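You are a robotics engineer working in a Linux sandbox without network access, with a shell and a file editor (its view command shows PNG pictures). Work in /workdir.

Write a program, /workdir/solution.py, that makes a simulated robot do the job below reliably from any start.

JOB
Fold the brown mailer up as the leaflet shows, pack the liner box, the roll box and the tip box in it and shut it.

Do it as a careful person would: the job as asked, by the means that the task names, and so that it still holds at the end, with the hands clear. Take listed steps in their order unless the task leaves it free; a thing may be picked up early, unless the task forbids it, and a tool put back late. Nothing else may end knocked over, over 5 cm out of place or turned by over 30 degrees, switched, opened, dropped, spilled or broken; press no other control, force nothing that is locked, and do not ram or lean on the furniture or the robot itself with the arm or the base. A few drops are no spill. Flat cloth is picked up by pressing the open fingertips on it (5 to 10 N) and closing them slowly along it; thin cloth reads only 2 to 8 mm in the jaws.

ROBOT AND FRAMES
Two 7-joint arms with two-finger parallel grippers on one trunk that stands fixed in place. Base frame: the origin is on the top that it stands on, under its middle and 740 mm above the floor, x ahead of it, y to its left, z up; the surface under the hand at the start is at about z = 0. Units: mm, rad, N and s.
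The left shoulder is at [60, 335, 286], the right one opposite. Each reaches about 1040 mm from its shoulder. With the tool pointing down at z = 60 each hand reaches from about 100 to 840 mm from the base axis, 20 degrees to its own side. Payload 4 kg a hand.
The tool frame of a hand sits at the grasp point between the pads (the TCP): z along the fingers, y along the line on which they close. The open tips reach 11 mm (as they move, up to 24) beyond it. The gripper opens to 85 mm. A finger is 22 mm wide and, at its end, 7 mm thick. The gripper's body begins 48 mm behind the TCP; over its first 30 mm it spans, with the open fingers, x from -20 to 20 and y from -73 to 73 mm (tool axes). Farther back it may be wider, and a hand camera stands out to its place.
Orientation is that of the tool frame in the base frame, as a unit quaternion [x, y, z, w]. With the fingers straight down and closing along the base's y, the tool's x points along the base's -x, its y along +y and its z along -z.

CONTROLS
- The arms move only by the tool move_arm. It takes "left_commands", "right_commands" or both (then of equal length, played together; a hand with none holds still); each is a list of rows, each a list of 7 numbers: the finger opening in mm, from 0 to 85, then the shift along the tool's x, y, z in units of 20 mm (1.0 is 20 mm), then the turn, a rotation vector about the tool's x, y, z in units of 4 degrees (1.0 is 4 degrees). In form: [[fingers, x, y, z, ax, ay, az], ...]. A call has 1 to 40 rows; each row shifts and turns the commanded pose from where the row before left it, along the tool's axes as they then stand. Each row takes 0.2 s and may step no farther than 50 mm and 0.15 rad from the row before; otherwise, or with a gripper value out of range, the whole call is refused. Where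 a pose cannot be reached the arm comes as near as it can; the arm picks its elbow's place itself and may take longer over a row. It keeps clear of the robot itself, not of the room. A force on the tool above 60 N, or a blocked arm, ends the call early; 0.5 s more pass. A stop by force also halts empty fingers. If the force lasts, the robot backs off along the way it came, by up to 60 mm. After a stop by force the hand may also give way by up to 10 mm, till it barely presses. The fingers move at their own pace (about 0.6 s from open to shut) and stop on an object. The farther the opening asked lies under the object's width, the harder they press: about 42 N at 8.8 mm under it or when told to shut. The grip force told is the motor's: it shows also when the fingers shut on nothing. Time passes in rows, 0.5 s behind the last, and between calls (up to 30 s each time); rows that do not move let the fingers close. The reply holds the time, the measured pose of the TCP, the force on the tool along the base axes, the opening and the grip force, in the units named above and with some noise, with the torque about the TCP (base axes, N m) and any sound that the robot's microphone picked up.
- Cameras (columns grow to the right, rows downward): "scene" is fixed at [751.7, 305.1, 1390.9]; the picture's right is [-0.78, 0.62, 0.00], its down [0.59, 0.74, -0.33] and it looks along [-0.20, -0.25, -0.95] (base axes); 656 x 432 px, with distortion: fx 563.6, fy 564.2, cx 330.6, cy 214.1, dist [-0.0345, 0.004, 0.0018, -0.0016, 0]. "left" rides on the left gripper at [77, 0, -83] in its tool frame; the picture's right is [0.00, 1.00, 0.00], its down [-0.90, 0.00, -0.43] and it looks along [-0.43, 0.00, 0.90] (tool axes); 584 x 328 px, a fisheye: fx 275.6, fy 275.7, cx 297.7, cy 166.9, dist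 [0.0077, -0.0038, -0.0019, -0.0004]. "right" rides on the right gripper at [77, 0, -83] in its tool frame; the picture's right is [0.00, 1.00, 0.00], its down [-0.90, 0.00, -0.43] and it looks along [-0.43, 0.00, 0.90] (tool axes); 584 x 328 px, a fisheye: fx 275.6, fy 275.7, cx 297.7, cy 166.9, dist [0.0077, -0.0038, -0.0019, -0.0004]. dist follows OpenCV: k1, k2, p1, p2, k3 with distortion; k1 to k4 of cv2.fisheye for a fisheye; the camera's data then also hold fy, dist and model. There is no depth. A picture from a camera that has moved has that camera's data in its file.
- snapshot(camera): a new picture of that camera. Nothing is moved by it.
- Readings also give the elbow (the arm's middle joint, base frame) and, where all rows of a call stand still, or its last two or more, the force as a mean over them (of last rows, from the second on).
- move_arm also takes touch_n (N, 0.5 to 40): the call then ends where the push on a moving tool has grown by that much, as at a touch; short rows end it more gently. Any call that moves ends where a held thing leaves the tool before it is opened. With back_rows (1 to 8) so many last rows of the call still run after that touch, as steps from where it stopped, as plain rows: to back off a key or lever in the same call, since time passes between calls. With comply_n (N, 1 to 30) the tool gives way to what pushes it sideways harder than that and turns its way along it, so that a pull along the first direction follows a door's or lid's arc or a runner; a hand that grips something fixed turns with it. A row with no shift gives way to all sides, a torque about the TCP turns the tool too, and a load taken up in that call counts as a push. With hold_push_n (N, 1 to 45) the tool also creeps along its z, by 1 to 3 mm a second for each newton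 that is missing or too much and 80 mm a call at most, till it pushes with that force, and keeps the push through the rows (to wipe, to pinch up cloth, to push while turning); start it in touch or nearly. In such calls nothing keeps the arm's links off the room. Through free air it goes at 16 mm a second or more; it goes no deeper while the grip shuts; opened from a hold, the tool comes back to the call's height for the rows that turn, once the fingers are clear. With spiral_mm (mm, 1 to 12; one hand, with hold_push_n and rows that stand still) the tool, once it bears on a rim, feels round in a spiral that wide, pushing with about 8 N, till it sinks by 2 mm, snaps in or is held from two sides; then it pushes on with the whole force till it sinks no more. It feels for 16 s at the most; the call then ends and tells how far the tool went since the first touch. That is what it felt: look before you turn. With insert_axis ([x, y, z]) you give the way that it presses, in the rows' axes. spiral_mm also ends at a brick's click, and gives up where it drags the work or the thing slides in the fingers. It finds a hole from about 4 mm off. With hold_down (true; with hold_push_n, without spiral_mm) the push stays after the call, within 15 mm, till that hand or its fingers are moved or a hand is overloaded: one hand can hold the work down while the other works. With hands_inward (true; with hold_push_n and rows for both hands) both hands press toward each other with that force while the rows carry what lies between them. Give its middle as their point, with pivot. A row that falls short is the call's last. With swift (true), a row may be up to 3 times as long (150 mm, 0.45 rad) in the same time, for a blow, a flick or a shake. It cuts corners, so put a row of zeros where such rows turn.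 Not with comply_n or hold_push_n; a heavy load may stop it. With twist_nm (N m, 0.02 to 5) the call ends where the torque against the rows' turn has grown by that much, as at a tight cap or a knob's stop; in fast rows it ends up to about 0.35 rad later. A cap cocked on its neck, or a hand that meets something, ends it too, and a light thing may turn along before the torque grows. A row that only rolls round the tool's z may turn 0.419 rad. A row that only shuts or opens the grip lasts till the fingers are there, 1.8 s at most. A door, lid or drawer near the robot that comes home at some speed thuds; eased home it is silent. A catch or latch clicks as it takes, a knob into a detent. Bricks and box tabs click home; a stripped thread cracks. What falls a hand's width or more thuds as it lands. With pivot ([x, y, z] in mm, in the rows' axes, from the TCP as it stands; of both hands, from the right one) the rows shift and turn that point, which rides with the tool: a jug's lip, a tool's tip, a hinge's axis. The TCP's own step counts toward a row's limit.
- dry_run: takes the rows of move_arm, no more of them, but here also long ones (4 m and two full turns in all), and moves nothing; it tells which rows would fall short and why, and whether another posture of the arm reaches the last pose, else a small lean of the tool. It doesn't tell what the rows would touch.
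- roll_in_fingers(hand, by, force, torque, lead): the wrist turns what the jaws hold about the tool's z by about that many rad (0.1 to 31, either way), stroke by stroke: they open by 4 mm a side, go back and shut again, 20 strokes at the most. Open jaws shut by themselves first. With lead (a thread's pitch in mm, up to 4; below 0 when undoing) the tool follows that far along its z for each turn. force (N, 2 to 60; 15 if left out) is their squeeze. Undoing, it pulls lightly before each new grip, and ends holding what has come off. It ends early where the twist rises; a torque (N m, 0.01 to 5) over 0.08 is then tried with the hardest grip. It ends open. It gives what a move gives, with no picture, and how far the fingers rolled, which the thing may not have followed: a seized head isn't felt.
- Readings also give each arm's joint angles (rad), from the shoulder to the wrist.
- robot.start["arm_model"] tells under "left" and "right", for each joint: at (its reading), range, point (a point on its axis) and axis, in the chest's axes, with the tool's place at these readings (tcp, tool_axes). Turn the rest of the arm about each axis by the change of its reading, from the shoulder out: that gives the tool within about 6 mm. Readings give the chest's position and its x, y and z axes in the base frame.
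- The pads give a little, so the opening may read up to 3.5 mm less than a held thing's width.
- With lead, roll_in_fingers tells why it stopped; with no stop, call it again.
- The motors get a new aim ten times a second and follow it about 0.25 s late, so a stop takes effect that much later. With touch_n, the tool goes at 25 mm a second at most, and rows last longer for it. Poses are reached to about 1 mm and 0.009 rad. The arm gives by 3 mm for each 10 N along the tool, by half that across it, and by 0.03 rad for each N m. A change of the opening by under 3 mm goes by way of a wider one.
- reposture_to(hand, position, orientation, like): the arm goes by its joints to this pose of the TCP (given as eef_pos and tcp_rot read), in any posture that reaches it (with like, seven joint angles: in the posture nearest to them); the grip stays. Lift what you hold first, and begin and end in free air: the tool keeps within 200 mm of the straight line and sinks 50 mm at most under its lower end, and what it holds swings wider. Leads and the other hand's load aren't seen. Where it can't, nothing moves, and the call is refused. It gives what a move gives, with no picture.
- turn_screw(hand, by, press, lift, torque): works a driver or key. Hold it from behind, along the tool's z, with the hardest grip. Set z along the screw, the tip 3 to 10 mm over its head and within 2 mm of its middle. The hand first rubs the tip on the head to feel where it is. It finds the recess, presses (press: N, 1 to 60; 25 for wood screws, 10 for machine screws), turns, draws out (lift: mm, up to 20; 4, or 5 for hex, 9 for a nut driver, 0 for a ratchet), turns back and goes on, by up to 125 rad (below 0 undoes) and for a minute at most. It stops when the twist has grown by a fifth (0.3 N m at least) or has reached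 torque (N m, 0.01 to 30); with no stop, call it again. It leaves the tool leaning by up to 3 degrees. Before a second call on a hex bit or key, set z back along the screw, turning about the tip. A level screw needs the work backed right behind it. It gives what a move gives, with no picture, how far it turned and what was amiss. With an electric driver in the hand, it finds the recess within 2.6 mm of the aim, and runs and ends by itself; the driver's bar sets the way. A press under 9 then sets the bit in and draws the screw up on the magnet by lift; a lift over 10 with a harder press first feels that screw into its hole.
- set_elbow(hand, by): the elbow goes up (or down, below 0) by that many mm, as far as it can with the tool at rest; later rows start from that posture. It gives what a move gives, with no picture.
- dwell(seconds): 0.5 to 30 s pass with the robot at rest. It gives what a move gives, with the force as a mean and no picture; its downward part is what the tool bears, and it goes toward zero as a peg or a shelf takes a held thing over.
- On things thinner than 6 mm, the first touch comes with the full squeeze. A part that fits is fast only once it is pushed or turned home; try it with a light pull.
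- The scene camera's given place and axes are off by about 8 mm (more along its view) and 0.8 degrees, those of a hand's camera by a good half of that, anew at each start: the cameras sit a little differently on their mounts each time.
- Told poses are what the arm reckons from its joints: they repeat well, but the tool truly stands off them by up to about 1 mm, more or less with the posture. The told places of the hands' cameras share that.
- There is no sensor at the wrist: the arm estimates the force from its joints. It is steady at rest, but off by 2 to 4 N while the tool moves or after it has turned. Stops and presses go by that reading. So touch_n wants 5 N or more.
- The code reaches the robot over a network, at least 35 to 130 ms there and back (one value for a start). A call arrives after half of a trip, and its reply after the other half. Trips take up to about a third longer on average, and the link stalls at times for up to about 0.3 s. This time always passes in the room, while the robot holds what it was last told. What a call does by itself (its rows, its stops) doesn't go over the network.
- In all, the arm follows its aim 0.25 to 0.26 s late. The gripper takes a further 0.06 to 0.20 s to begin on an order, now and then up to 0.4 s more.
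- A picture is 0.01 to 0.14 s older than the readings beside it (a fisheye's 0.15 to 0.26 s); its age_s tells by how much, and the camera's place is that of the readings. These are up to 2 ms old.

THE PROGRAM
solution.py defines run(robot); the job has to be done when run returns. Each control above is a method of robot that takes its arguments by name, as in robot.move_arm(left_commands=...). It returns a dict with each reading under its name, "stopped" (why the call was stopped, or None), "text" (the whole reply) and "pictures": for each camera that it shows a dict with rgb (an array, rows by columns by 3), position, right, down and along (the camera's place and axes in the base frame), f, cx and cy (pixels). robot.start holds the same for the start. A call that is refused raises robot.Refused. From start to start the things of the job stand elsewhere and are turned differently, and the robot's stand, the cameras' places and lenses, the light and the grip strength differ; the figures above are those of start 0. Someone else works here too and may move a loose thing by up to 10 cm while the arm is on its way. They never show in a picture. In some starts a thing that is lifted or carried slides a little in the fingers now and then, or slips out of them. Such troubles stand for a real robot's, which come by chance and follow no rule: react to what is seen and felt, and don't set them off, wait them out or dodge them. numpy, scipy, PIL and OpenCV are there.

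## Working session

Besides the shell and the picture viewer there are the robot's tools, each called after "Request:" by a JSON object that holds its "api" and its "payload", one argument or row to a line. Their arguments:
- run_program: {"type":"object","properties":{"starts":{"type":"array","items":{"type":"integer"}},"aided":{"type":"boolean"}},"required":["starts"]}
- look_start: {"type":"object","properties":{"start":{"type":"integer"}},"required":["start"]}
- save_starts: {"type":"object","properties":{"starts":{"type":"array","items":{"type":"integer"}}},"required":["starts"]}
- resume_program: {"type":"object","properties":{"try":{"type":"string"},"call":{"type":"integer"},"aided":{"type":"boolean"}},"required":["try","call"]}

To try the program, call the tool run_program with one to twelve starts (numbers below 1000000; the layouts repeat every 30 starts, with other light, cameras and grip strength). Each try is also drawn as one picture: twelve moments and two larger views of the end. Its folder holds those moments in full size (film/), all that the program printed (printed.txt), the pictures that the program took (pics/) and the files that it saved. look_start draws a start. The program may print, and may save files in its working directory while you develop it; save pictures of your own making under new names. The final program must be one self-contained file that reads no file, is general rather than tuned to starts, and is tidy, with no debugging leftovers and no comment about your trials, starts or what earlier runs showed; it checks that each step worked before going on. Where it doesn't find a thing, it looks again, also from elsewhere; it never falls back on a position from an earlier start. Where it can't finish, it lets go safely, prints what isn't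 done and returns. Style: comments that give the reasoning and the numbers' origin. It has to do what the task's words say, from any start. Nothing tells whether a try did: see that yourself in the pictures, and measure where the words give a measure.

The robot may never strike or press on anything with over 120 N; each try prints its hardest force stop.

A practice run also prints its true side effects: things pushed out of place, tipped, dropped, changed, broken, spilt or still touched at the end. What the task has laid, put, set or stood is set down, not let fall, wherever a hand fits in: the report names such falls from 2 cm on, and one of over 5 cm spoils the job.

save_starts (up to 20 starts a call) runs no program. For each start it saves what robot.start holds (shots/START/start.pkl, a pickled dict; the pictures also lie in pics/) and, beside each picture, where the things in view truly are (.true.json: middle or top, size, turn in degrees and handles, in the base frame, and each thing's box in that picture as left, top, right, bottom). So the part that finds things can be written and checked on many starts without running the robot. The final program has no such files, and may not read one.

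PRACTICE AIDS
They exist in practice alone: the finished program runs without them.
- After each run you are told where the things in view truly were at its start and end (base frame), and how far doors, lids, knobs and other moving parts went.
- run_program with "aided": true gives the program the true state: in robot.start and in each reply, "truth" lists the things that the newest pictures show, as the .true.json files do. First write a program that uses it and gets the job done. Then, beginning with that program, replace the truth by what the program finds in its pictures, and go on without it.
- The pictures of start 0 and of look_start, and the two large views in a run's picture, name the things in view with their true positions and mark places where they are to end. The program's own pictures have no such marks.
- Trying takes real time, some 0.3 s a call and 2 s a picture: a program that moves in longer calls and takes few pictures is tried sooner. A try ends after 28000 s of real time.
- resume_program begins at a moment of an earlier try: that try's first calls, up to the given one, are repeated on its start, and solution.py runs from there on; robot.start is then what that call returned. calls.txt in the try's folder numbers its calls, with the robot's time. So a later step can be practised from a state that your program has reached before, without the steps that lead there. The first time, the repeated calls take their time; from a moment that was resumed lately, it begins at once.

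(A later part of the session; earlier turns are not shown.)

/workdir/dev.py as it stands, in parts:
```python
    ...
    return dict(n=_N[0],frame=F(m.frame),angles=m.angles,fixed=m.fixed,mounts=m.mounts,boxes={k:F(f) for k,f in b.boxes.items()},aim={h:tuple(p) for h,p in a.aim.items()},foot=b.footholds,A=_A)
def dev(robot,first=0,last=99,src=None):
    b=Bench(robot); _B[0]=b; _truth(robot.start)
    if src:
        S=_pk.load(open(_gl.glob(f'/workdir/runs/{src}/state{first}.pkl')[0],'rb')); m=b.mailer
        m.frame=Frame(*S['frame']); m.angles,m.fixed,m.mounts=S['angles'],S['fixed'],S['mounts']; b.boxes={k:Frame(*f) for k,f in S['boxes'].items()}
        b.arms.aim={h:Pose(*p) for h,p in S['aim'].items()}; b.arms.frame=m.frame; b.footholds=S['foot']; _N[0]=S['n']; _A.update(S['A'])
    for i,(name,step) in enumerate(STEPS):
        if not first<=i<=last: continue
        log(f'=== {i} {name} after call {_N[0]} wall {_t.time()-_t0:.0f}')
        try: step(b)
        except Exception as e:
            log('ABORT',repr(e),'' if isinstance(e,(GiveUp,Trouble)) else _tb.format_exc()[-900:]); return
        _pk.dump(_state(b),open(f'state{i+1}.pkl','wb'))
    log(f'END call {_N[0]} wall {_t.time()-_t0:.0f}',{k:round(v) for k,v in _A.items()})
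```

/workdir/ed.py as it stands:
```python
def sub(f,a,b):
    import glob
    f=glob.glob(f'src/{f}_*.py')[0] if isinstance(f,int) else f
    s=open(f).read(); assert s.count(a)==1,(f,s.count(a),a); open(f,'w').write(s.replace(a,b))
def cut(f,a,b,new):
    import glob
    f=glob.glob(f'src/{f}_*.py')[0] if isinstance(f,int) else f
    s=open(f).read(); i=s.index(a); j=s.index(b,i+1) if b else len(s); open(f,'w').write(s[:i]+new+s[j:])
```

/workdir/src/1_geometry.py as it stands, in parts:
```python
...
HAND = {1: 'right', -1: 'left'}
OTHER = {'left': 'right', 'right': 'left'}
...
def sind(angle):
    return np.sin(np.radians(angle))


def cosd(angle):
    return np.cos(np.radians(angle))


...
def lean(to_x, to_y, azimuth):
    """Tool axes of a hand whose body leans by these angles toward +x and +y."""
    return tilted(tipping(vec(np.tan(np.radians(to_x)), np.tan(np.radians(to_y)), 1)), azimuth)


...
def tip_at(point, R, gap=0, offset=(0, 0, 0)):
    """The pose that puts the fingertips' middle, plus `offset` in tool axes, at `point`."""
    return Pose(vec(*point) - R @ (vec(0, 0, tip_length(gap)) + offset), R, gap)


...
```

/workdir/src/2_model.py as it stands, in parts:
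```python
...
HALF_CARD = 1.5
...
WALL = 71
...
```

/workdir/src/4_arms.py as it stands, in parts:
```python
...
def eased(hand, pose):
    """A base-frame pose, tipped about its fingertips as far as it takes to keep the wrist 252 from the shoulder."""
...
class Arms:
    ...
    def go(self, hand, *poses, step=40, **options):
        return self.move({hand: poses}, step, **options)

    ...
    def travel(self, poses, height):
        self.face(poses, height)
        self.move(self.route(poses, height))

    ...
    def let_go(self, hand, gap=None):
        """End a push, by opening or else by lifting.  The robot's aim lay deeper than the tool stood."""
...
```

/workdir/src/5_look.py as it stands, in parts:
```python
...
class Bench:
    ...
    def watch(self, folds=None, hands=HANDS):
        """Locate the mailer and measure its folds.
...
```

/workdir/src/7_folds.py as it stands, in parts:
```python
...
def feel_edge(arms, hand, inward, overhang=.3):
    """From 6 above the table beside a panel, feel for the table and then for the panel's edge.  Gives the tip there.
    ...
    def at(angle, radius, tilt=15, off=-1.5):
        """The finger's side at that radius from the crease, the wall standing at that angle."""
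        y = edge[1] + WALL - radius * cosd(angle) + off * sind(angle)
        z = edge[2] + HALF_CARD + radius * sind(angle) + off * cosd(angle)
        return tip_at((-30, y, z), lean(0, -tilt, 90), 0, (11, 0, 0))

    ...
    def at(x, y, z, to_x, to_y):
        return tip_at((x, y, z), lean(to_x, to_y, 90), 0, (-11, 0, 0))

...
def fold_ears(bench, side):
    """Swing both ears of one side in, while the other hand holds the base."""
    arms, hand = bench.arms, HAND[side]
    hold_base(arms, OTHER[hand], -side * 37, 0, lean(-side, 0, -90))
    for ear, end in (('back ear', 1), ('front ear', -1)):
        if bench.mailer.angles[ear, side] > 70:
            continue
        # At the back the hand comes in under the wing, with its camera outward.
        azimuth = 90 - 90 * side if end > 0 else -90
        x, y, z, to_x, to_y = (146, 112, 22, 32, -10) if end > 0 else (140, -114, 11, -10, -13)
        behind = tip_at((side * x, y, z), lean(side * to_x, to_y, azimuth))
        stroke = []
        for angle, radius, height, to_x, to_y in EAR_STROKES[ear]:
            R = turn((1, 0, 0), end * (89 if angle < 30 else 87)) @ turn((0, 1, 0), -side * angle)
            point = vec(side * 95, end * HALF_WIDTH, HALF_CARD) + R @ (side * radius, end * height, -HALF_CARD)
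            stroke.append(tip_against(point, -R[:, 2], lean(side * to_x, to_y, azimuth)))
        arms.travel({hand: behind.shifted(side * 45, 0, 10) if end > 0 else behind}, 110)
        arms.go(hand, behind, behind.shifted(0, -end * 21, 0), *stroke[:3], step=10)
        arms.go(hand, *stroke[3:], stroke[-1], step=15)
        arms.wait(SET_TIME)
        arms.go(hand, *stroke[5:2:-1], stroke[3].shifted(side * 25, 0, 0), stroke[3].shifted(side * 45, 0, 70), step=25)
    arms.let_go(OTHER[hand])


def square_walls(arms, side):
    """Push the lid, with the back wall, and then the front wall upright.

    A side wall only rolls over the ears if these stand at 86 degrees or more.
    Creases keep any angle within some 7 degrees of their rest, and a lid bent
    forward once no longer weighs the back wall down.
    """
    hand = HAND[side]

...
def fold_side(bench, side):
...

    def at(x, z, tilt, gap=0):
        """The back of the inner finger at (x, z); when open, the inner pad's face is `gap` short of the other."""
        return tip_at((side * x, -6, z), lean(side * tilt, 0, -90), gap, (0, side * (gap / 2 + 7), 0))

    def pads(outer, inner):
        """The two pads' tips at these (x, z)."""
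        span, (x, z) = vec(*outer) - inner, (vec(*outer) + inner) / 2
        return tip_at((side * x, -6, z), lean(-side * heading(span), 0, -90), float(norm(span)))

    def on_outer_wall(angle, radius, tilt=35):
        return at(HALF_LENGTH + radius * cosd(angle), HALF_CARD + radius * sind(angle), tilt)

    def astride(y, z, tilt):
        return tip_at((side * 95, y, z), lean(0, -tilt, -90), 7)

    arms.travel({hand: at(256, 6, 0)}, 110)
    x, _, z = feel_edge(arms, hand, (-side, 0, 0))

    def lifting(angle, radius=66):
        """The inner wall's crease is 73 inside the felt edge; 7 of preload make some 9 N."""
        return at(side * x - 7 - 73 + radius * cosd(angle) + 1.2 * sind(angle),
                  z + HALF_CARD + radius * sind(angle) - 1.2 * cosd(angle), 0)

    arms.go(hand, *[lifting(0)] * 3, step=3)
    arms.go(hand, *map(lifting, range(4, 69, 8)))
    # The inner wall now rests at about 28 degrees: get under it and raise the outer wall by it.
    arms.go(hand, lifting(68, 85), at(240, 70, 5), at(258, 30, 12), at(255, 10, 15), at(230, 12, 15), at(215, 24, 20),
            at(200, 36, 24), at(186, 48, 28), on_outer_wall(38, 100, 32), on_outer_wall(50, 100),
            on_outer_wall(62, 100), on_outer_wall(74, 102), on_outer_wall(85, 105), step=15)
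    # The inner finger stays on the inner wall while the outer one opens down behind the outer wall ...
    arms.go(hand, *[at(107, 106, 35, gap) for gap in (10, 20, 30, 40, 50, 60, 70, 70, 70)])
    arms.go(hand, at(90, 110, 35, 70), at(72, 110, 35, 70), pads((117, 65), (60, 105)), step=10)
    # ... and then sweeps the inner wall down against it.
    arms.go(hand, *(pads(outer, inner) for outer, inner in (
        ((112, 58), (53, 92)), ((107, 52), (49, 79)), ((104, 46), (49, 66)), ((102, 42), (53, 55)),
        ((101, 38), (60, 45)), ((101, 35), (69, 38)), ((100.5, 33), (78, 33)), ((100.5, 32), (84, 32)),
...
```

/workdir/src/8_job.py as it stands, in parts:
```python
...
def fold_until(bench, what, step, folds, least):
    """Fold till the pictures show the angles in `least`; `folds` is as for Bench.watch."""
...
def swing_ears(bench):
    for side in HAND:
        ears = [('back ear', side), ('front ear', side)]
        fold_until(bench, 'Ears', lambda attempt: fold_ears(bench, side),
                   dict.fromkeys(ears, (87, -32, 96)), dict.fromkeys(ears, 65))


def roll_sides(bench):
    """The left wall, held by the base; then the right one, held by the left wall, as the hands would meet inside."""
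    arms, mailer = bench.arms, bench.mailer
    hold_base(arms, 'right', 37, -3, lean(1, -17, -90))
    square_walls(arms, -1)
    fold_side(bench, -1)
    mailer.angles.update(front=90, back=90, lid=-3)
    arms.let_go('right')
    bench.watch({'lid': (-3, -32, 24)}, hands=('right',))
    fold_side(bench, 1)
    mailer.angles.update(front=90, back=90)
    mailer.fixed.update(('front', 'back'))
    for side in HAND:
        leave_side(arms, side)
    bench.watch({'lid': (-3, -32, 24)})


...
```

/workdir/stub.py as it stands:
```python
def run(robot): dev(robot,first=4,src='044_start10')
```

Request:
{"api": "resume_program", "payload": {
  "try": "044_start10",
  "call": 128,
  "aided": true
}}

```text
start 10: the program ran to its end; ended at 547 s after 39 calls; force stops 0; side effects: parcel right side is still touched; parcel right inner is still touched; parcel left side is still touched; parcel left roll is still touched; parcel left inner is still touched; picture: runs/045_start10/film.png
truly, at the start (base frame, mm): brown mailer middle [465.0, -42.0, 2.0], turned 44.0 degrees; liner box middle [71.0, 118.0, 8.0], turned 22.0 degrees; brown mailer inside top [462.0, -39.0, 3.0], turned 44.0 degrees; roll box middle [192.0, 316.0, 8.0], turned 73.0 degrees; tip box middle [633.0, -209.0, 8.0], turned -43.0 degrees; brown mailer left front ear middle [441.0, -193.0, 2.0], turned to -0.0 degrees (shut 90.0, open 0.0); brown mailer right lid wing middle [417.0, 172.0, 2.0], turned to 0.0 degrees (shut 90.0, open 0.0); brown mailer front wall middle [530.0, -110.0, 2.0], turned to 0.0 degrees (shut 90.0, open 0.0); brown mailer right back ear middle [488.0, 109.0, 2.0], turned to 0.0 degrees (shut 90.0, open 0.0); brown mailer left outer wall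 middle [368.0, -135.0, 2.0], turned to -0.0 degrees (shut 90.0, open 0.0); brown mailer left wall top middle [340.0, -161.0, 2.0], turned to 0.0 degrees (shut 90.0, open 0.0); brown mailer left inner wall middle [312.0, -188.0, 2.0], turned to 0.0 degrees (shut 90.0, open 0.0); leaflet middle [484.0, -512.0, 133.0], turned 143.0 degrees; brown mailer right inner wall middle [617.0, 104.0, 2.0], turned to -0.0 degrees (shut 90.0, open 0.0); brown mailer right wall top middle [589.0, 78.0, 2.0], turned to -0.0 degrees (shut 90.0, open 0.0); brown mailer right outer wall middle [561.0, 51.0, 2.0], turned to -0.0 degrees (shut 90.0, open 0.0)
truly, at the end (base frame, mm): brown mailer middle [358.0, -4.0, 2.0], turned -87.0 degrees; liner box middle [71.0, 118.0, 8.0], turned 22.0 degrees; brown mailer inside top [362.0, -3.0, 3.0], turned -87.0 degrees; roll box middle [192.0, 316.0, 8.0], turned 73.0 degrees; tip box middle [633.0, -209.0, 8.0], turned -43.0 degrees; brown mailer left inner wall middle [353.0, 88.0, 37.0], turned to 85.7 degrees (shut 90.0, open 0.0); brown mailer left outer wall middle [353.0, 95.0, 37.0], turned to 89.6 degrees (shut 90.0, open 0.0); brown mailer right wall top middle [364.0, -99.0, 73.0], turned to 88.0 degrees (shut 90.0, open 0.0); brown mailer right inner wall middle [363.0, -87.0, 39.0], turned to 77.8 degrees (shut 90.0, open 0.0); brown mailer right outer wall middle [364.0, -102.0, 37.0], turned to 89.1 degrees (shut 90.0, open 0.0); brown mailer left back ear middle [387.0, 93.0, 37.0], turned to 89.5 degrees (shut 90.0, open 0.0); brown mailer right front ear middle [331.0, -101.0, 36.0], turned to 89.5 degrees (shut 90.0, open 0.0); brown mailer left front ear middle [320.0, 89.0, 36.0], turned to 89.5 degrees (shut 90.0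, open 0.0); brown mailer left wall top middle [353.0, 91.0, 72.0], turned to 94.7 degrees (shut 90.0, open 0.0); brown mailer right back ear middle [398.0, -97.0, 37.0], turned to 89.5 degrees (shut 90.0, open 0.0); brown mailer right lid wing middle [426.0, -113.0, 130.0], turned to 1.0 degrees (shut 90.0, open 0.0)
truly, parts that move: brown mailer left front ear turns from 90 (shut) to 0 (open) degrees: -0 at the start, -40.9 to 148.3 on the way, 89.5 at the end; brown mailer right lid wing turns from 90 (shut) to 0 (open) degrees: 0 at the start, 0 to 10.3 on the way, 1 at the end; brown mailer front wall turns from 90 (shut) to 0 (open) degrees: 0 at the start, 0 to 150.2 on the way, 89.8 at the end; brown mailer right back ear turns from 90 (shut) to 0 (open) degrees: 0 at the start, -31.1 to 144 on the way, 89.5 at the end; brown mailer left outer wall turns from 90 (shut) to 0 (open) degrees: -0 at the start, -0.1 to 90.4 on the way, 89.6 at the end; brown mailer left wall top turns from 90 (shut) to 0 (open) degrees: 0 at the start, -0.1 to 94.8 on the way, 94.7 at the end; brown mailer left inner wall turns from 90 (shut) to 0 (open) degrees: 0 at the start, 0 to 127.1 on the way, 85.7 at the end; brown mailer right inner wall turns from 90 (shut) to 0 (open) degrees: -0 at the start, -0 to 77.8 on the way, 77.8 at the end
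```

```bash
cd /workdir && ./lg | cut -c1-230
```

```text
##### 045_start10
=== 4 roll the side walls in after call 126 wall 892
#127 R[36 -3 9] F[0 3 -4] hold_base | M[1 -1 y0] 
#128 R[36 -2 5] F[4 -2 40] hold_base | M[1 -1 y0] 
#129 L[-220 251 117] F[0 4 2] square_walls | M[1 0 y0] 
#130 L[-70 250 117] F[-1 2 0] square_walls | M[1 0 y0] 
#131 L[-70 4 208] F[-2 3 -1] square_walls | M[1 0 y0] BW 92 TF 2 lid 23 
#132 L[-200 33 279] F[-1 3 1] square_walls | M[1 0 y0] BW 89 lid 4 
#133 L[-74 -111 50] F[-1 4 1] square_walls | M[1 0 y0] 
#134 L[-75 -90 50] F[-1 1 1] square_walls | M[1 0 y0] FW 90 
#135 L[-75 -89 111] F[-2 3 1] square_walls | M[1 0 y0] 
#136 L[-262 -6 6] F[-1 3 0] fold_side | M[1 0 y0] 
#137 L[-262 -5 0] F[-2 -2 0] feel_edge | M[1 0 y0] 
#138 L[-262 -5 0] F[-2 -2 0] feel_edge | M[1 0 y0] 
#139 L[-250 -6 0] F[-2 1 0] feel_edge | M[1 0 y0] 
#140 L[-249 -6 0] F[-13 3 1] fold_side | M[1 0 y0] 
#141 L[-204 -6 65] F[-5 1 11] fold_side | M[1 0 y0] LIW 62 LWT 7 
#142 L[-113 -7 104] F[0 1 2] fold_side | M[1 0 y0] LIW 42 LOW 69 LBE 87 
#143 L[-142 -6 83] F[-1 3 3] g70 !l sw42 q4=2.43 fold_side | M[1 0 y0] LIW 46 
#144 L[-88 -6 87] F[1 2 4] g70 fold_side | M[1 0 y0] LOW 90 LFE 90 LBE 90 
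#145 L[-92 -6 35] F[5 2 6] g14 fold_side | M[-0 1 y0] LWT 45 LIW 127 
#146 L[-95 14 21] F[0 -10 9] g10 fold_side | M[0 4 y-1] LIW 120 LWT 60 
#147 L[-95 19 10] F[-1 -7 33] g10 !l sw-17 fold_side | M[0 4 y-1] LIW 98 LWT 82 TEXT heard: click, click
#148 R[37 -2 6] F[1 2 0] roll_sides | M[0 4 y-1] LIW 95 LWT 86 
#149 R[329 -48 288] F[2 3 -8] look_from | M[1 5 y-1 t1] LIW 91 LWT 90 
#150 R[324 -141 289] F[4 2 -6] look_from | M[1 5 y-1 t1] 
FIT 0.86 at [343.2 -6.1] -89.0 true-est M[4 -0 y-0 t1] FW 90/90 BW 85/89 lid 5/4 RFE 89/90 RBE 85/85
#153 R[262 -7 7] F[-2 2 -5] fold_side | M[4 1 y-0 t1] LIW 88 LWT 92 
#154 R[263 -6 0] F[0 0 0] feel_edge | M[4 1 y-0 t1] 
#155 R[263 -6 0] F[1 0 1] feel_edge | M[4 1 y-0 t1] 
#156 R[261 -6 0] F[0 1 -1] feel_edge | M[4 1 y-0 t1] 
#157 R[260 -7 0] F[10 0 1] fold_side | M[4 1 y-0 t1] RIW 3 RWT 2 ROW -2 
#158 R[215 -7 63] F[5 0 2] fold_side | M[3 1 y-0] RIW 23 RWT 46 
#159 R[114 -7 103] F[2 2 -1] fold_side | M[4 1 y-0 t1] LIW 86 RIW 12 LWT 94 RWT 30 ROW 72 RBE 88 
#160 R[142 -7 83] F[1 2 0] g70 fold_side | M[4 1 y-0 t1] 
#161 R[89 -7 86] F[1 2 -1] g70 fold_side | M[4 1 y-0 t1] RWT 40 RIW 16 ROW 90 RBE 90 
#162 R[95 -6 39] F[2 -1 16] g18 fold_side | M[4 1 y-0] RWT 90 RIW 75 
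#163 R[89 13 38] F[-1 -18 48] g20 fold_side | M[-2 15 y2] 
#164 R[89 13 38] F[0 -17 36] g19 fold_side | M[-2 15 y2] RIW 77 
#165 R[89 14 37] F[1 -16 42] g19 fold_side | M[-2 15 y2] RWT 88 
ABORT Trouble('the side wall did not click') 
```

```bash
cd /workdir; grep -n "def " stages_039.py | head -40
```

```text
2:def turn27(g):
16:def front(g):
22:    def A(a,r,ln,n): return at((X,y+71-r*cosd(a)+n*sind(a),z+1.5+r*sind(a)+n*cosd(a)),lean(0,-ln,90),0,(11,0,0))
30:def tip(g,h):
32:def back(g):
38:    def A(a,pre): return at(V(e[0],e[1]-102.6,e[2]+1.2)+Rx(a)@(V(0,102.6,-1.2)-pre*n),R,0,(-11,0,0))
43:    def C(r,a,x,ax,ay): return B(x,59+r*cosd(a),1.5+r*sind(a),ax,ay)
47:def back2(g):
59:def corners(R): return np.array([(x,y,z) for x in(-11,11) for y,z in((7,0),(-7,0),(12,-5),(-12,-5))])@R.T
60:def earpose(s,t,a,R,wall=85,r=42,z=22):
63:def hold(g,s,n=30):
65:def ears(g,s,top=152,t_hold=30):
74:def release(g,h): g.play(**{h:[shift(g.cmd(h),0,0,15)]},quiet=True); g.sync(h); g.play(**{h:[up(g.cmd(h),130)]})
75:def SP(s,x,z,tilt,gap=0):
78:def AB(s,A,B):
81:def side1(g,s):
86:    def A(a,r,n=-1.2): return P(x-73+r*cosd(a)-n*sind(a),z+1.5+r*sind(a)+n*cosd(a),0)
94:def side2(g,s):
104:def look(g): g.snap('scene'); print(g.state())
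105:def front(g,top=155):
111:    def A(a,r,ln,n,dy=0): return at((X,y+dy+71-r*cosd(a)+n*sind(a),z+1.5+r*sind(a)+n*cosd(a)),lean(0,-ln,90),0,(11,0,0))
120:def back2(g,top=160):
131:def hold(g,s,n=40):
133:def earposes(s,t,top=153):
136:def ears(g,s):
145:def nudge(g,s):
153:def back(g):
159:    def A(a,pre): return at(V(e[0],e[1]-102.6,e[2]+1.2)+Rx(a)@(V(0,102.6,-1.2)-pre*n),R,0,(-11,0,0))
164:    def C(r,a,x,ax,ay): return B(x,59+r*cosd(a),1.5+r*sind(a),ax,ay)
167:def earposes(s,t,top=153):
171:def ears(g,s,holds=(30,30)):
180:def nudge(g,s):
188:def side1(g,s):
193:    def A(a,r,n=-1.2): return P(x-73+r*cosd(a)-n*sind(a),z+1.5+r*sind(a)+n*cosd(a),0)
201:def side2(g,s):
212:def play(s,*a,**k):
217:def earposes(s,t,top=153):
226:def earposes(s,t,top=153):
235:def earposes(s,t,top=153):
245:def ears(g,s,holds=(30,30)):
```

```bash
cd /workdir && ls runs | tr '\n' ' '; ls runs/045_start10 runs/045_start10/pics; grep -l "click" runs/0[23]*/log.txt runs/0[23]*/printed.txt
```

```text
003_start0 004_start0 005_start0 006_start0 007_start0 008_start16 009_start16 010_start16 011_start16 012_start16 013_start4 014_start16 015_start11 016_start11 017_start27 018_start27 019_start27 020_start27 021_start27 022_start27 023_start27 024_start27 025_start27 026_start27 027_start27 028_start27 029_start27 030_start27 031_start27 032_start27 033_start27 034_start27 035_start27 036_start27 037_start27 038_start27 039_start27 040_start19 040_start21 040_start23 040_start26 040_start3 040_start8 041_start19 041_start3 041_start6 041_start8 042_start10 042_start27 042_start3 042_start4 043_start10 043_start27 043_start3 043_start6 044_start10 044_start27 044_start3 044_start6 045_start10 runs/045_start10:
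calls.txt
film
film.png
fit152.pkl
log.txt
pics
printed.txt
solution.py

runs/045_start10/pics:
163_right.json
163_right.png
191_right.json
191_right.png
runs/032_start27/log.txt
runs/033_start27/log.txt
```

```bash
cd /workdir && ./lg 033 | cut -c1-250 | head -60; sed -n '/def side1/,$p' stages_039.py | tail -n +1 | awk '/def side1/{c++} c>=3' | head -60 | cut -c1-220
```

```text
##### 033_start27
#113 L tip [-95.7 16.8 10.7] err [-0.6 -2.9 -3.3] F [2 -3 -9] gap 9.3 8.0 (r F [2 -6 41]) | M [-1 2 2] y0 t0 LIW 98 LWT 83 
frame [344. -1. 0.] -90.0
#114 L tip [-94.6 15.3 9.1] err [-0.6 -2.5 -4.9] F [-2 -7 36] gap 9.6 7.9 (r F [3 -6 42]) | LIW 93 LWT 87 
#116 (l F [-2 -9 35]) R tip [38.3 -3.7 105.] err [1. 0.1 -1.9] F [-3 -2 -3] | LIW 91 LWT 90 
#118 (l F [-2 -5 32]) R tip [263.9 -6.7 -0.4] err [1. -0.7 5.6] F [0 0 0] | LIW 89 LWT 91 
#120 (l F [-4 -6 38]) R tip [251.6 -6.6 0.3] err [3.5 0.1 0.4] F [1 -1 1] | M [1 1 2] y0 t1 
edge 244.5 -0.3999999999999986
#122 (l F [-2 -6 36]) R tip [204.6 -7.1 63.1] err [0.4 -1. 1.3] F [4 -2 4] | M [0 1 2] y-1 t0 LIW 87 LWT 93 RIW 58 RWT 13 
#123 (l F [-4 -2 38]) R tip [261.4 -5.4 8.] err [-0.1 0.6 -0.3] F [-2 -2 1] | M [0 1 2] y-1 t0 RIW 26 RWT 0 
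#124 (l F [-3 -3 38]) R tip [192.4 -5.9 45.7] err [0.4 0.1 0.9] F [1 -3 0] | M [0 1 3] y-1 t1 RIW 51 ROW 11 RWT 11 
#125 (l F [-6 -3 35]) R tip [169.1 -6.1 74.2] err [0.9 -0.1 0.1] F [1 -2 2] | M [0 1 3] y-1 t1 RIW 47 ROW 32 
#126 (l F [-5 -2 33]) R tip [113.4 -6.8 102.7] err [0.3 -0.8 0.6] F [-1 -3 1] | M [0 1 3] y-1 t1 RBE 87 RIW 39 ROW 71 RWT 7 
| M [0 1 3] y-1 t1 
#129 (l F [-5 -3 34]) R tip [89.2 -6.8 86.6] err [0.7 -0.8 1.5] F [1 -3 1] gap 70.1 0.2 | M [0 1 2] y-1 t1 RBE 90 RIW 46 ROW 90 RWT 10 
#130 (l F [-3 -1 35]) R tip [85.3 -6.1 37.6] err [0.4 0. 1.3] F [-3 -1 1] gap 29.4 1.3 | M [0 1 2] y-1 t0 RIW 137 
#131 (l F [-4 -5 35]) R tip [93.2 -5.9 34.3] err [-1.1 0. 2.2] F [-4 0 5] gap 13.9 9.5 | M [0 1 2] y-1 t0 RIW 127 RWT 44 
| M [0 1 2] y-1 t0 
#133 (l F [0 -3 31]) R tip [95.1 16. 19.9] err [0.3 -3.9 1.9] F [1 -8 8] gap 9.6 6.6 | M [0 6 2] y1 t0 LIW 86 LWT 95 RIW 120 RWT 59 
 TEXT heard: click, click
#134 (l F [-1 0 34]) R tip [95. 18.5 9.1] err [0.2 -1.4 -8.9] F [1 -5 33] gap 9.9 7.4 | M [0 6 2] y1 t0 RIW 94 RWT 86 
| M [0 6 2] y1 t0 
frame [350. -1. 0.] -89.0
#136 (l F [-2 1 34]) R tip [94.8 19.5 11.9] err [-0.2 -0.6 -10.1] F [1 -5 6] gap 30.1 0.0 | M [0 1 2] y1 t0 
#137 (l F [-2 -2 34]) R tip [94.4 -9.1 98.9] err [-0.5 0.7 -11.2] F [-1 -1 1] gap 30.1 0.0 RESYNC | M [1 0 3] y0 t1 
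#140 (l F [-2 0 36]) R tip [0.3 122.6 143.9] err [0.2 0.5 -1.9] F [-1 -3 1] | M [2 -1 2] y-1 t1 BW 85 lid -40 
| M [2 -1 2] y-1 t1 
#142 (l F [-2 0 37]) R tip [-0.2 18.9 175.8] err [-0.2 1.1 -0.7] F [0 -1 0] | M [2 -2 3] y-1 t1 lid -8 
| M [2 -2 3] y-1 t1 
#145 L tip [-94.6 19.9 10.7] err [0.6 -0.2 -11.3] F [-1 -2 6] gap 30.1 0.1 | M [1 4 2] y0 t0 
#146 L tip [-93.3 -10.1 116.7] err [1.8 -0.3 -13.4] F [0 1 1] gap 30.1 0.0 RESYNC | M [1 4 2] y0 t0 
frame [354. -2. 0.] -89.0
 TEXT left hand out of reach, approached as far as the arm can: row 10 (row 10: joint 4 at its end (1 is at the shoulder); short by 7.0 mm and 0.0 rad)
 q [0.77, 0.13, -0.9, 2.53, 0.19, 0.55, 1.24] [0.01, 0.15, -0.49, 2.11, 0.08, 0.92, 2.6] [100.1 301.9 703.9] [119. -335.9 702.]
 TEXT left hand out of reach, approached as far as the arm can: row 1 (row 1: joint 4 at its end (1 is at the shoulder); short by 8.0 mm and 0.0 rad)
 TEXT left hand out of reach, approached as far as the arm can: row 1 (row 1: joint 4 at its end (1 is at the shoulder); short by 31.0 mm and 0.0 rad)
#149 L tip [-154.4 -299.1 103.6] err [-1.1 0.3 96.] F [-1 1 0] gap 58.0 0.2 RESYNC | 
#150 L tip [-152.3 -299.4 119.4] err [0.9 -0. 0.2] F [0 -1 0] gap 38.1 0.1 | 
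#153 L tip [-32. 3.8 6.7] err [1.1 -0.2 3.5] F [1 -2 2] gap 38.1 0.1 | 
#154 L tip [-31.7 3.8 8.5] err [0. 0. 0.] F [1 -1 0] gap 49.9 0.0 | 
#155 L tip [-16.9 3.8 116.9] err [-0.5 -0.1 -0.5] F [1 -1 0] gap 49.9 0.0 | 
 q [-0.61, 0.48, -1.45, 2.1, 0.55, 1.05, 2.01] [-0.06, 0.92, -0.21, 1.3, 0.2, 0.94, 2.43] [209. 448. 662.] [391.9 -356.3 543.1]
#159 R tip [304.1 282.6 5.] err [0.2 -0.2 0.1] F [-1 -1 1] gap 45.9 22.6 | 
#160 R tip [304. 281.7 119.4] err [0.1 -1. -0.5] F [0 -1 0] gap 45.9 22.2 | 
#163 R tip [33.3 4.5 8.1] err [0.3 0.5 4.2] F [0 1 -1] gap 45.9 22.2 | M [-189 -201 33] y-32 t33 TF -20 
#164 R tip [33.1 4.5 9.3] err [0. 0. 0.] F [0 1 -1] gap 52.4 0.1 | M [-189 -201 33] y-32 t33 
#165 R tip [17.4 4.7 118.] err [-0.4 0.2 -0.2] F [0 1 -1] gap 52.4 0.0 | M [-187 -199 36] y-32 t36 
 TEXT left hand out of reach, approached as far as the arm can: row 22 (row 22: joint 4 at its end (1 is at the shoulder); short by 31.0 mm and 0.0 rad)
 q [-1.2, -0.27, -1.19, 2.53, -0.38, 0.75, 0.6] [0.02, 0.14, -0.47, 2.11, 0.09, 0.91, 2.61] [8. 223. 689.] [116.9 -335.1 703.]
 TEXT left hand out of reach, approached as far as the arm can: row 1 (row 1: joint 4 at its end (1 is at the shoulder); short by 6.0 mm and 0.0 rad)
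 TEXT left hand out of reach, approached as far as the arm can: row 1 (row 1: joint 4 at its end (1 is at the shoulder); short by 38.0 mm and 0.0 rad)
#169 L tip [-282. -135.9 124.8] err [1.6 2.4 117.5] F [3 -1 -2] gap 53.6 0.1 RESYNC | M [-166 -163 59] y-32 t76 
 TEXT left hand out of reach, approached as far as the arm can: row 1 (row 1: joint 4 at its end (1 is at the shoulder); short by 4.0 mm and 0.017 rad)
#170 L tip [-283. -136. 121.8] err [0.6 2.3 2.5] F [4 0 -1] gap 33.5 0.0 | M [-166 -163 59] y-32 t76 
 TEXT stopped in row 6 (left hand): the force on the tool passed its limit at 83 N (the readings are from after the stop); the commanded pose is now the measured one
```

View /workdir/runs/045_start10/pics/163_right.png

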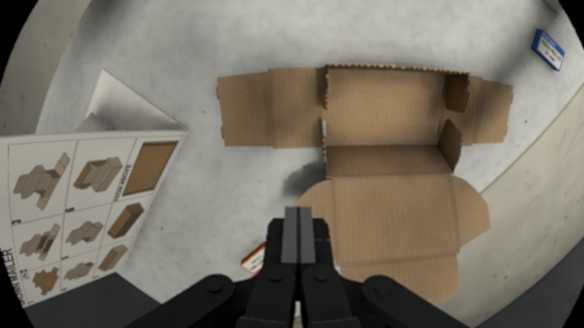

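```bash
cd /workdir
cat > /tmp/e.py <<'EOF'
from ed import *
cut(7,'''    arms.let_go(OTHER[hand])


def square_walls''','''def square_walls''','''    if bench.mailer.angles['inner wall', side] < 14:
        crease_inner_wall(arms, side)
    arms.let_go(OTHER[hand])


def side_finger(side, x, z, tilt, gap=0):
    """The back of the inner fingertip at (x, z), across the middle of a side wall, the hand leaning outward by `tilt`."""
    return tip_at((side * x, -6, z), lean(side * tilt, 0, -90), gap, (0, side * (gap / 2 + 7), 0))


def crease_inner_wall(arms, side):
    """Bend an inner wall up to 60 degrees; it then rests at about 28, with room for a finger under it.

    The side has to lie flat on the table for this, or the crease 7 mm farther in gives way instead.
    """
    hand = HAND[side]
    arms.travel({hand: side_finger(side, 256, 6, 0)}, 110)
    x, _, z = feel_edge(arms, hand, (-side, 0, 0))

    def lifting(angle, radius=66):
        """The crease is 73 inside the felt edge; 7 of preload make some 9 N."""
        return side_finger(side, side * x - 7 - 73 + radius * cosd(angle) + 1.2 * sind(angle),
                           z + HALF_CARD + radius * sind(angle) - 1.2 * cosd(angle), 0)

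    arms.go(hand, *[lifting(0)] * 3, step=3)
    arms.go(hand, *map(lifting, range(4, 69, 8)))
    arms.go(hand, lifting(68, 85), side_finger(side, 240, 90, 0), step=15)


''')
cut(7,'''    def at(x, z, tilt, gap=0):
        """The back of the inner finger''','''    def pads(outer''','''    def at(x, z, tilt, gap=0):
        return side_finger(side, x, z, tilt, gap)

''')
cut(7,'''    arms.travel({hand: at(256, 6, 0)}, 110)
''','''            at(200, 36, 24)''','''    # Get under the inner wall and raise the outer wall by it.
    arms.travel({hand: at(260, 30, 12)}, 110)
    arms.go(hand, at(258, 10, 15), at(230, 12, 15), at(215, 24, 20),
''')
sub(8,'''        ears = [('back ear', side), ('front ear', side)]
        fold_until(bench, 'Ears', lambda attempt: fold_ears(bench, side),
                   dict.fromkeys(ears, (87, -32, 96)), dict.fromkeys(ears, 65))
''','''        ears, wall = [('back ear', side), ('front ear', side)], ('inner wall', side)
        fold_until(bench, 'Ears', lambda attempt: fold_ears(bench, side),
                   {**dict.fromkeys(ears, (87, -32, 96)), wall: (26, 0, 48)}, {**dict.fromkeys(ears, 70), wall: 14})
''')
sub(8,'''    mailer.angles.update(front=90, back=90, lid=-3)
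    arms.let_go('right')
    bench.watch({'lid': (-3, -32, 24)}, hands=('right',))
''','''    arms.let_go('right')
''')
sub('dev.py',"def dev(robot,first=0,last=99,src=None):","def dev(robot,first=0,last=99,src=None,state=None):")
sub('dev.py',"state{first}.pkl')[0]","state{state or first}.pkl')[0]")
EOF
python /tmp/e.py; echo "def run(robot): dev(robot,first=3,state=4,src='044_start10')" > stub.py && ./mk stub.py
```

```text
(no output)
```

Request:
{"api": "resume_program", "payload": {
  "try": "044_start10",
  "call": 128,
  "aided": true
}}

```text
start 10: the program ran to its end; ended at 1099 s after 221 calls; force stops 0; side effects: none; picture: runs/046_start10/film.png
truly, at the start (base frame, mm): brown mailer middle [465.0, -42.0, 2.0], turned 44.0 degrees; liner box middle [71.0, 118.0, 8.0], turned 22.0 degrees; brown mailer inside top [462.0, -39.0, 3.0], turned 44.0 degrees; roll box middle [192.0, 316.0, 8.0], turned 73.0 degrees; tip box middle [633.0, -209.0, 8.0], turned -43.0 degrees; brown mailer left front ear middle [441.0, -193.0, 2.0], turned to -0.0 degrees (shut 90.0, open 0.0); brown mailer right lid wing middle [417.0, 172.0, 2.0], turned to 0.0 degrees (shut 90.0, open 0.0); brown mailer front wall middle [530.0, -110.0, 2.0], turned to 0.0 degrees (shut 90.0, open 0.0); brown mailer right back ear middle [488.0, 109.0, 2.0], turned to 0.0 degrees (shut 90.0, open 0.0); brown mailer left outer wall middle [368.0, -135.0, 2.0], turned to -0.0 degrees (shut 90.0, open 0.0); brown mailer left wall top middle [340.0, -161.0, 2.0], turned to 0.0 degrees (shut 90.0, open 0.0); brown mailer left inner wall middle [312.0, -188.0, 2.0], turned to 0.0 degrees (shut 90.0, open 0.0); leaflet middle [484.0, -512.0, 133.0], turned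 143.0 degrees; brown mailer right inner wall middle [617.0, 104.0, 2.0], turned to -0.0 degrees (shut 90.0, open 0.0); brown mailer right wall top middle [589.0, 78.0, 2.0], turned to -0.0 degrees (shut 90.0, open 0.0); brown mailer right outer wall middle [561.0, 51.0, 2.0], turned to -0.0 degrees (shut 90.0, open 0.0)
truly, at the end (base frame, mm): brown mailer middle [351.0, -9.0, 2.0], turned -90.0 degrees; brown mailer right wall top middle [351.0, -104.0, 72.0], turned to 91.8 degrees (shut 90.0, open 0.0); brown mailer left wall top middle [351.0, 86.0, 72.0], turned to 92.1 degrees (shut 90.0, open 0.0); brown mailer right lid wing middle [352.0, -94.0, 45.0], turned to 94.4 degrees (shut 90.0, open 0.0); brown mailer lid middle [351.0, -9.0, 71.0], turned to 90.3 degrees (shut 90.0, open 0.0); brown mailer left lid wing middle [352.0, 77.0, 45.0], turned to 93.5 degrees (shut 90.0, open 0.0); brown mailer right outer wall middle [351.0, -107.0, 37.0], turned to 89.6 degrees (shut 90.0, open 0.0); brown mailer right inner wall middle [351.0, -100.0, 37.0], turned to 87.7 degrees (shut 90.0, open 0.0); brown mailer left outer wall middle [351.0, 90.0, 37.0], turned to 89.6 degrees (shut 90.0, open 0.0); brown mailer left inner wall middle [351.0, 83.0, 37.0], turned to 87.3 degrees (shut 90.0, open 0.0); brown mailer tuck flap middle [294.0, -9.0, 38.0], turned to 89.4 degrees (shut 90.0, open 0.0); brown mailer front wall middle [291.0, -9.0, 37.0], turned to 89.2 degrees (shut 90.0, open 0.0); brown mailer back wall middle [409.0, -9.0, 37.0], turned to 91.1 degrees (shut 90.0, open 0.0)
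truly, parts that move: brown mailer left front ear turns from 90 (shut) to 0 (open) degrees: -0 at the start, -0 to 90.2 on the way, 89.5 at the end; brown mailer right lid wing turns from 90 (shut) to 0 (open) degrees: 0 at the start, 0 to 158.6 on the way, 94.4 at the end; brown mailer front wall turns from 90 (shut) to 0 (open) degrees: 0 at the start, 0 to 89.8 on the way, 89.2 at the end; brown mailer right back ear turns from 90 (shut) to 0 (open) degrees: 0 at the start, 0 to 90.1 on the way, 89.5 at the end; brown mailer left outer wall turns from 90 (shut) to 0 (open) degrees: -0 at the start, -0.1 to 90.4 on the way, 89.6 at the end; brown mailer left wall top turns from 90 (shut) to 0 (open) degrees: 0 at the start, -0.1 to 94.8 on the way, 92.1 at the end; brown mailer left inner wall turns from 90 (shut) to 0 (open) degrees: 0 at the start, 0 to 127.9 on the way, 87.3 at the end; brown mailer right inner wall turns from 90 (shut) to 0 (open) degrees: -0 at the start, -0 to 126.9 on the way, 87.7 at the end
```

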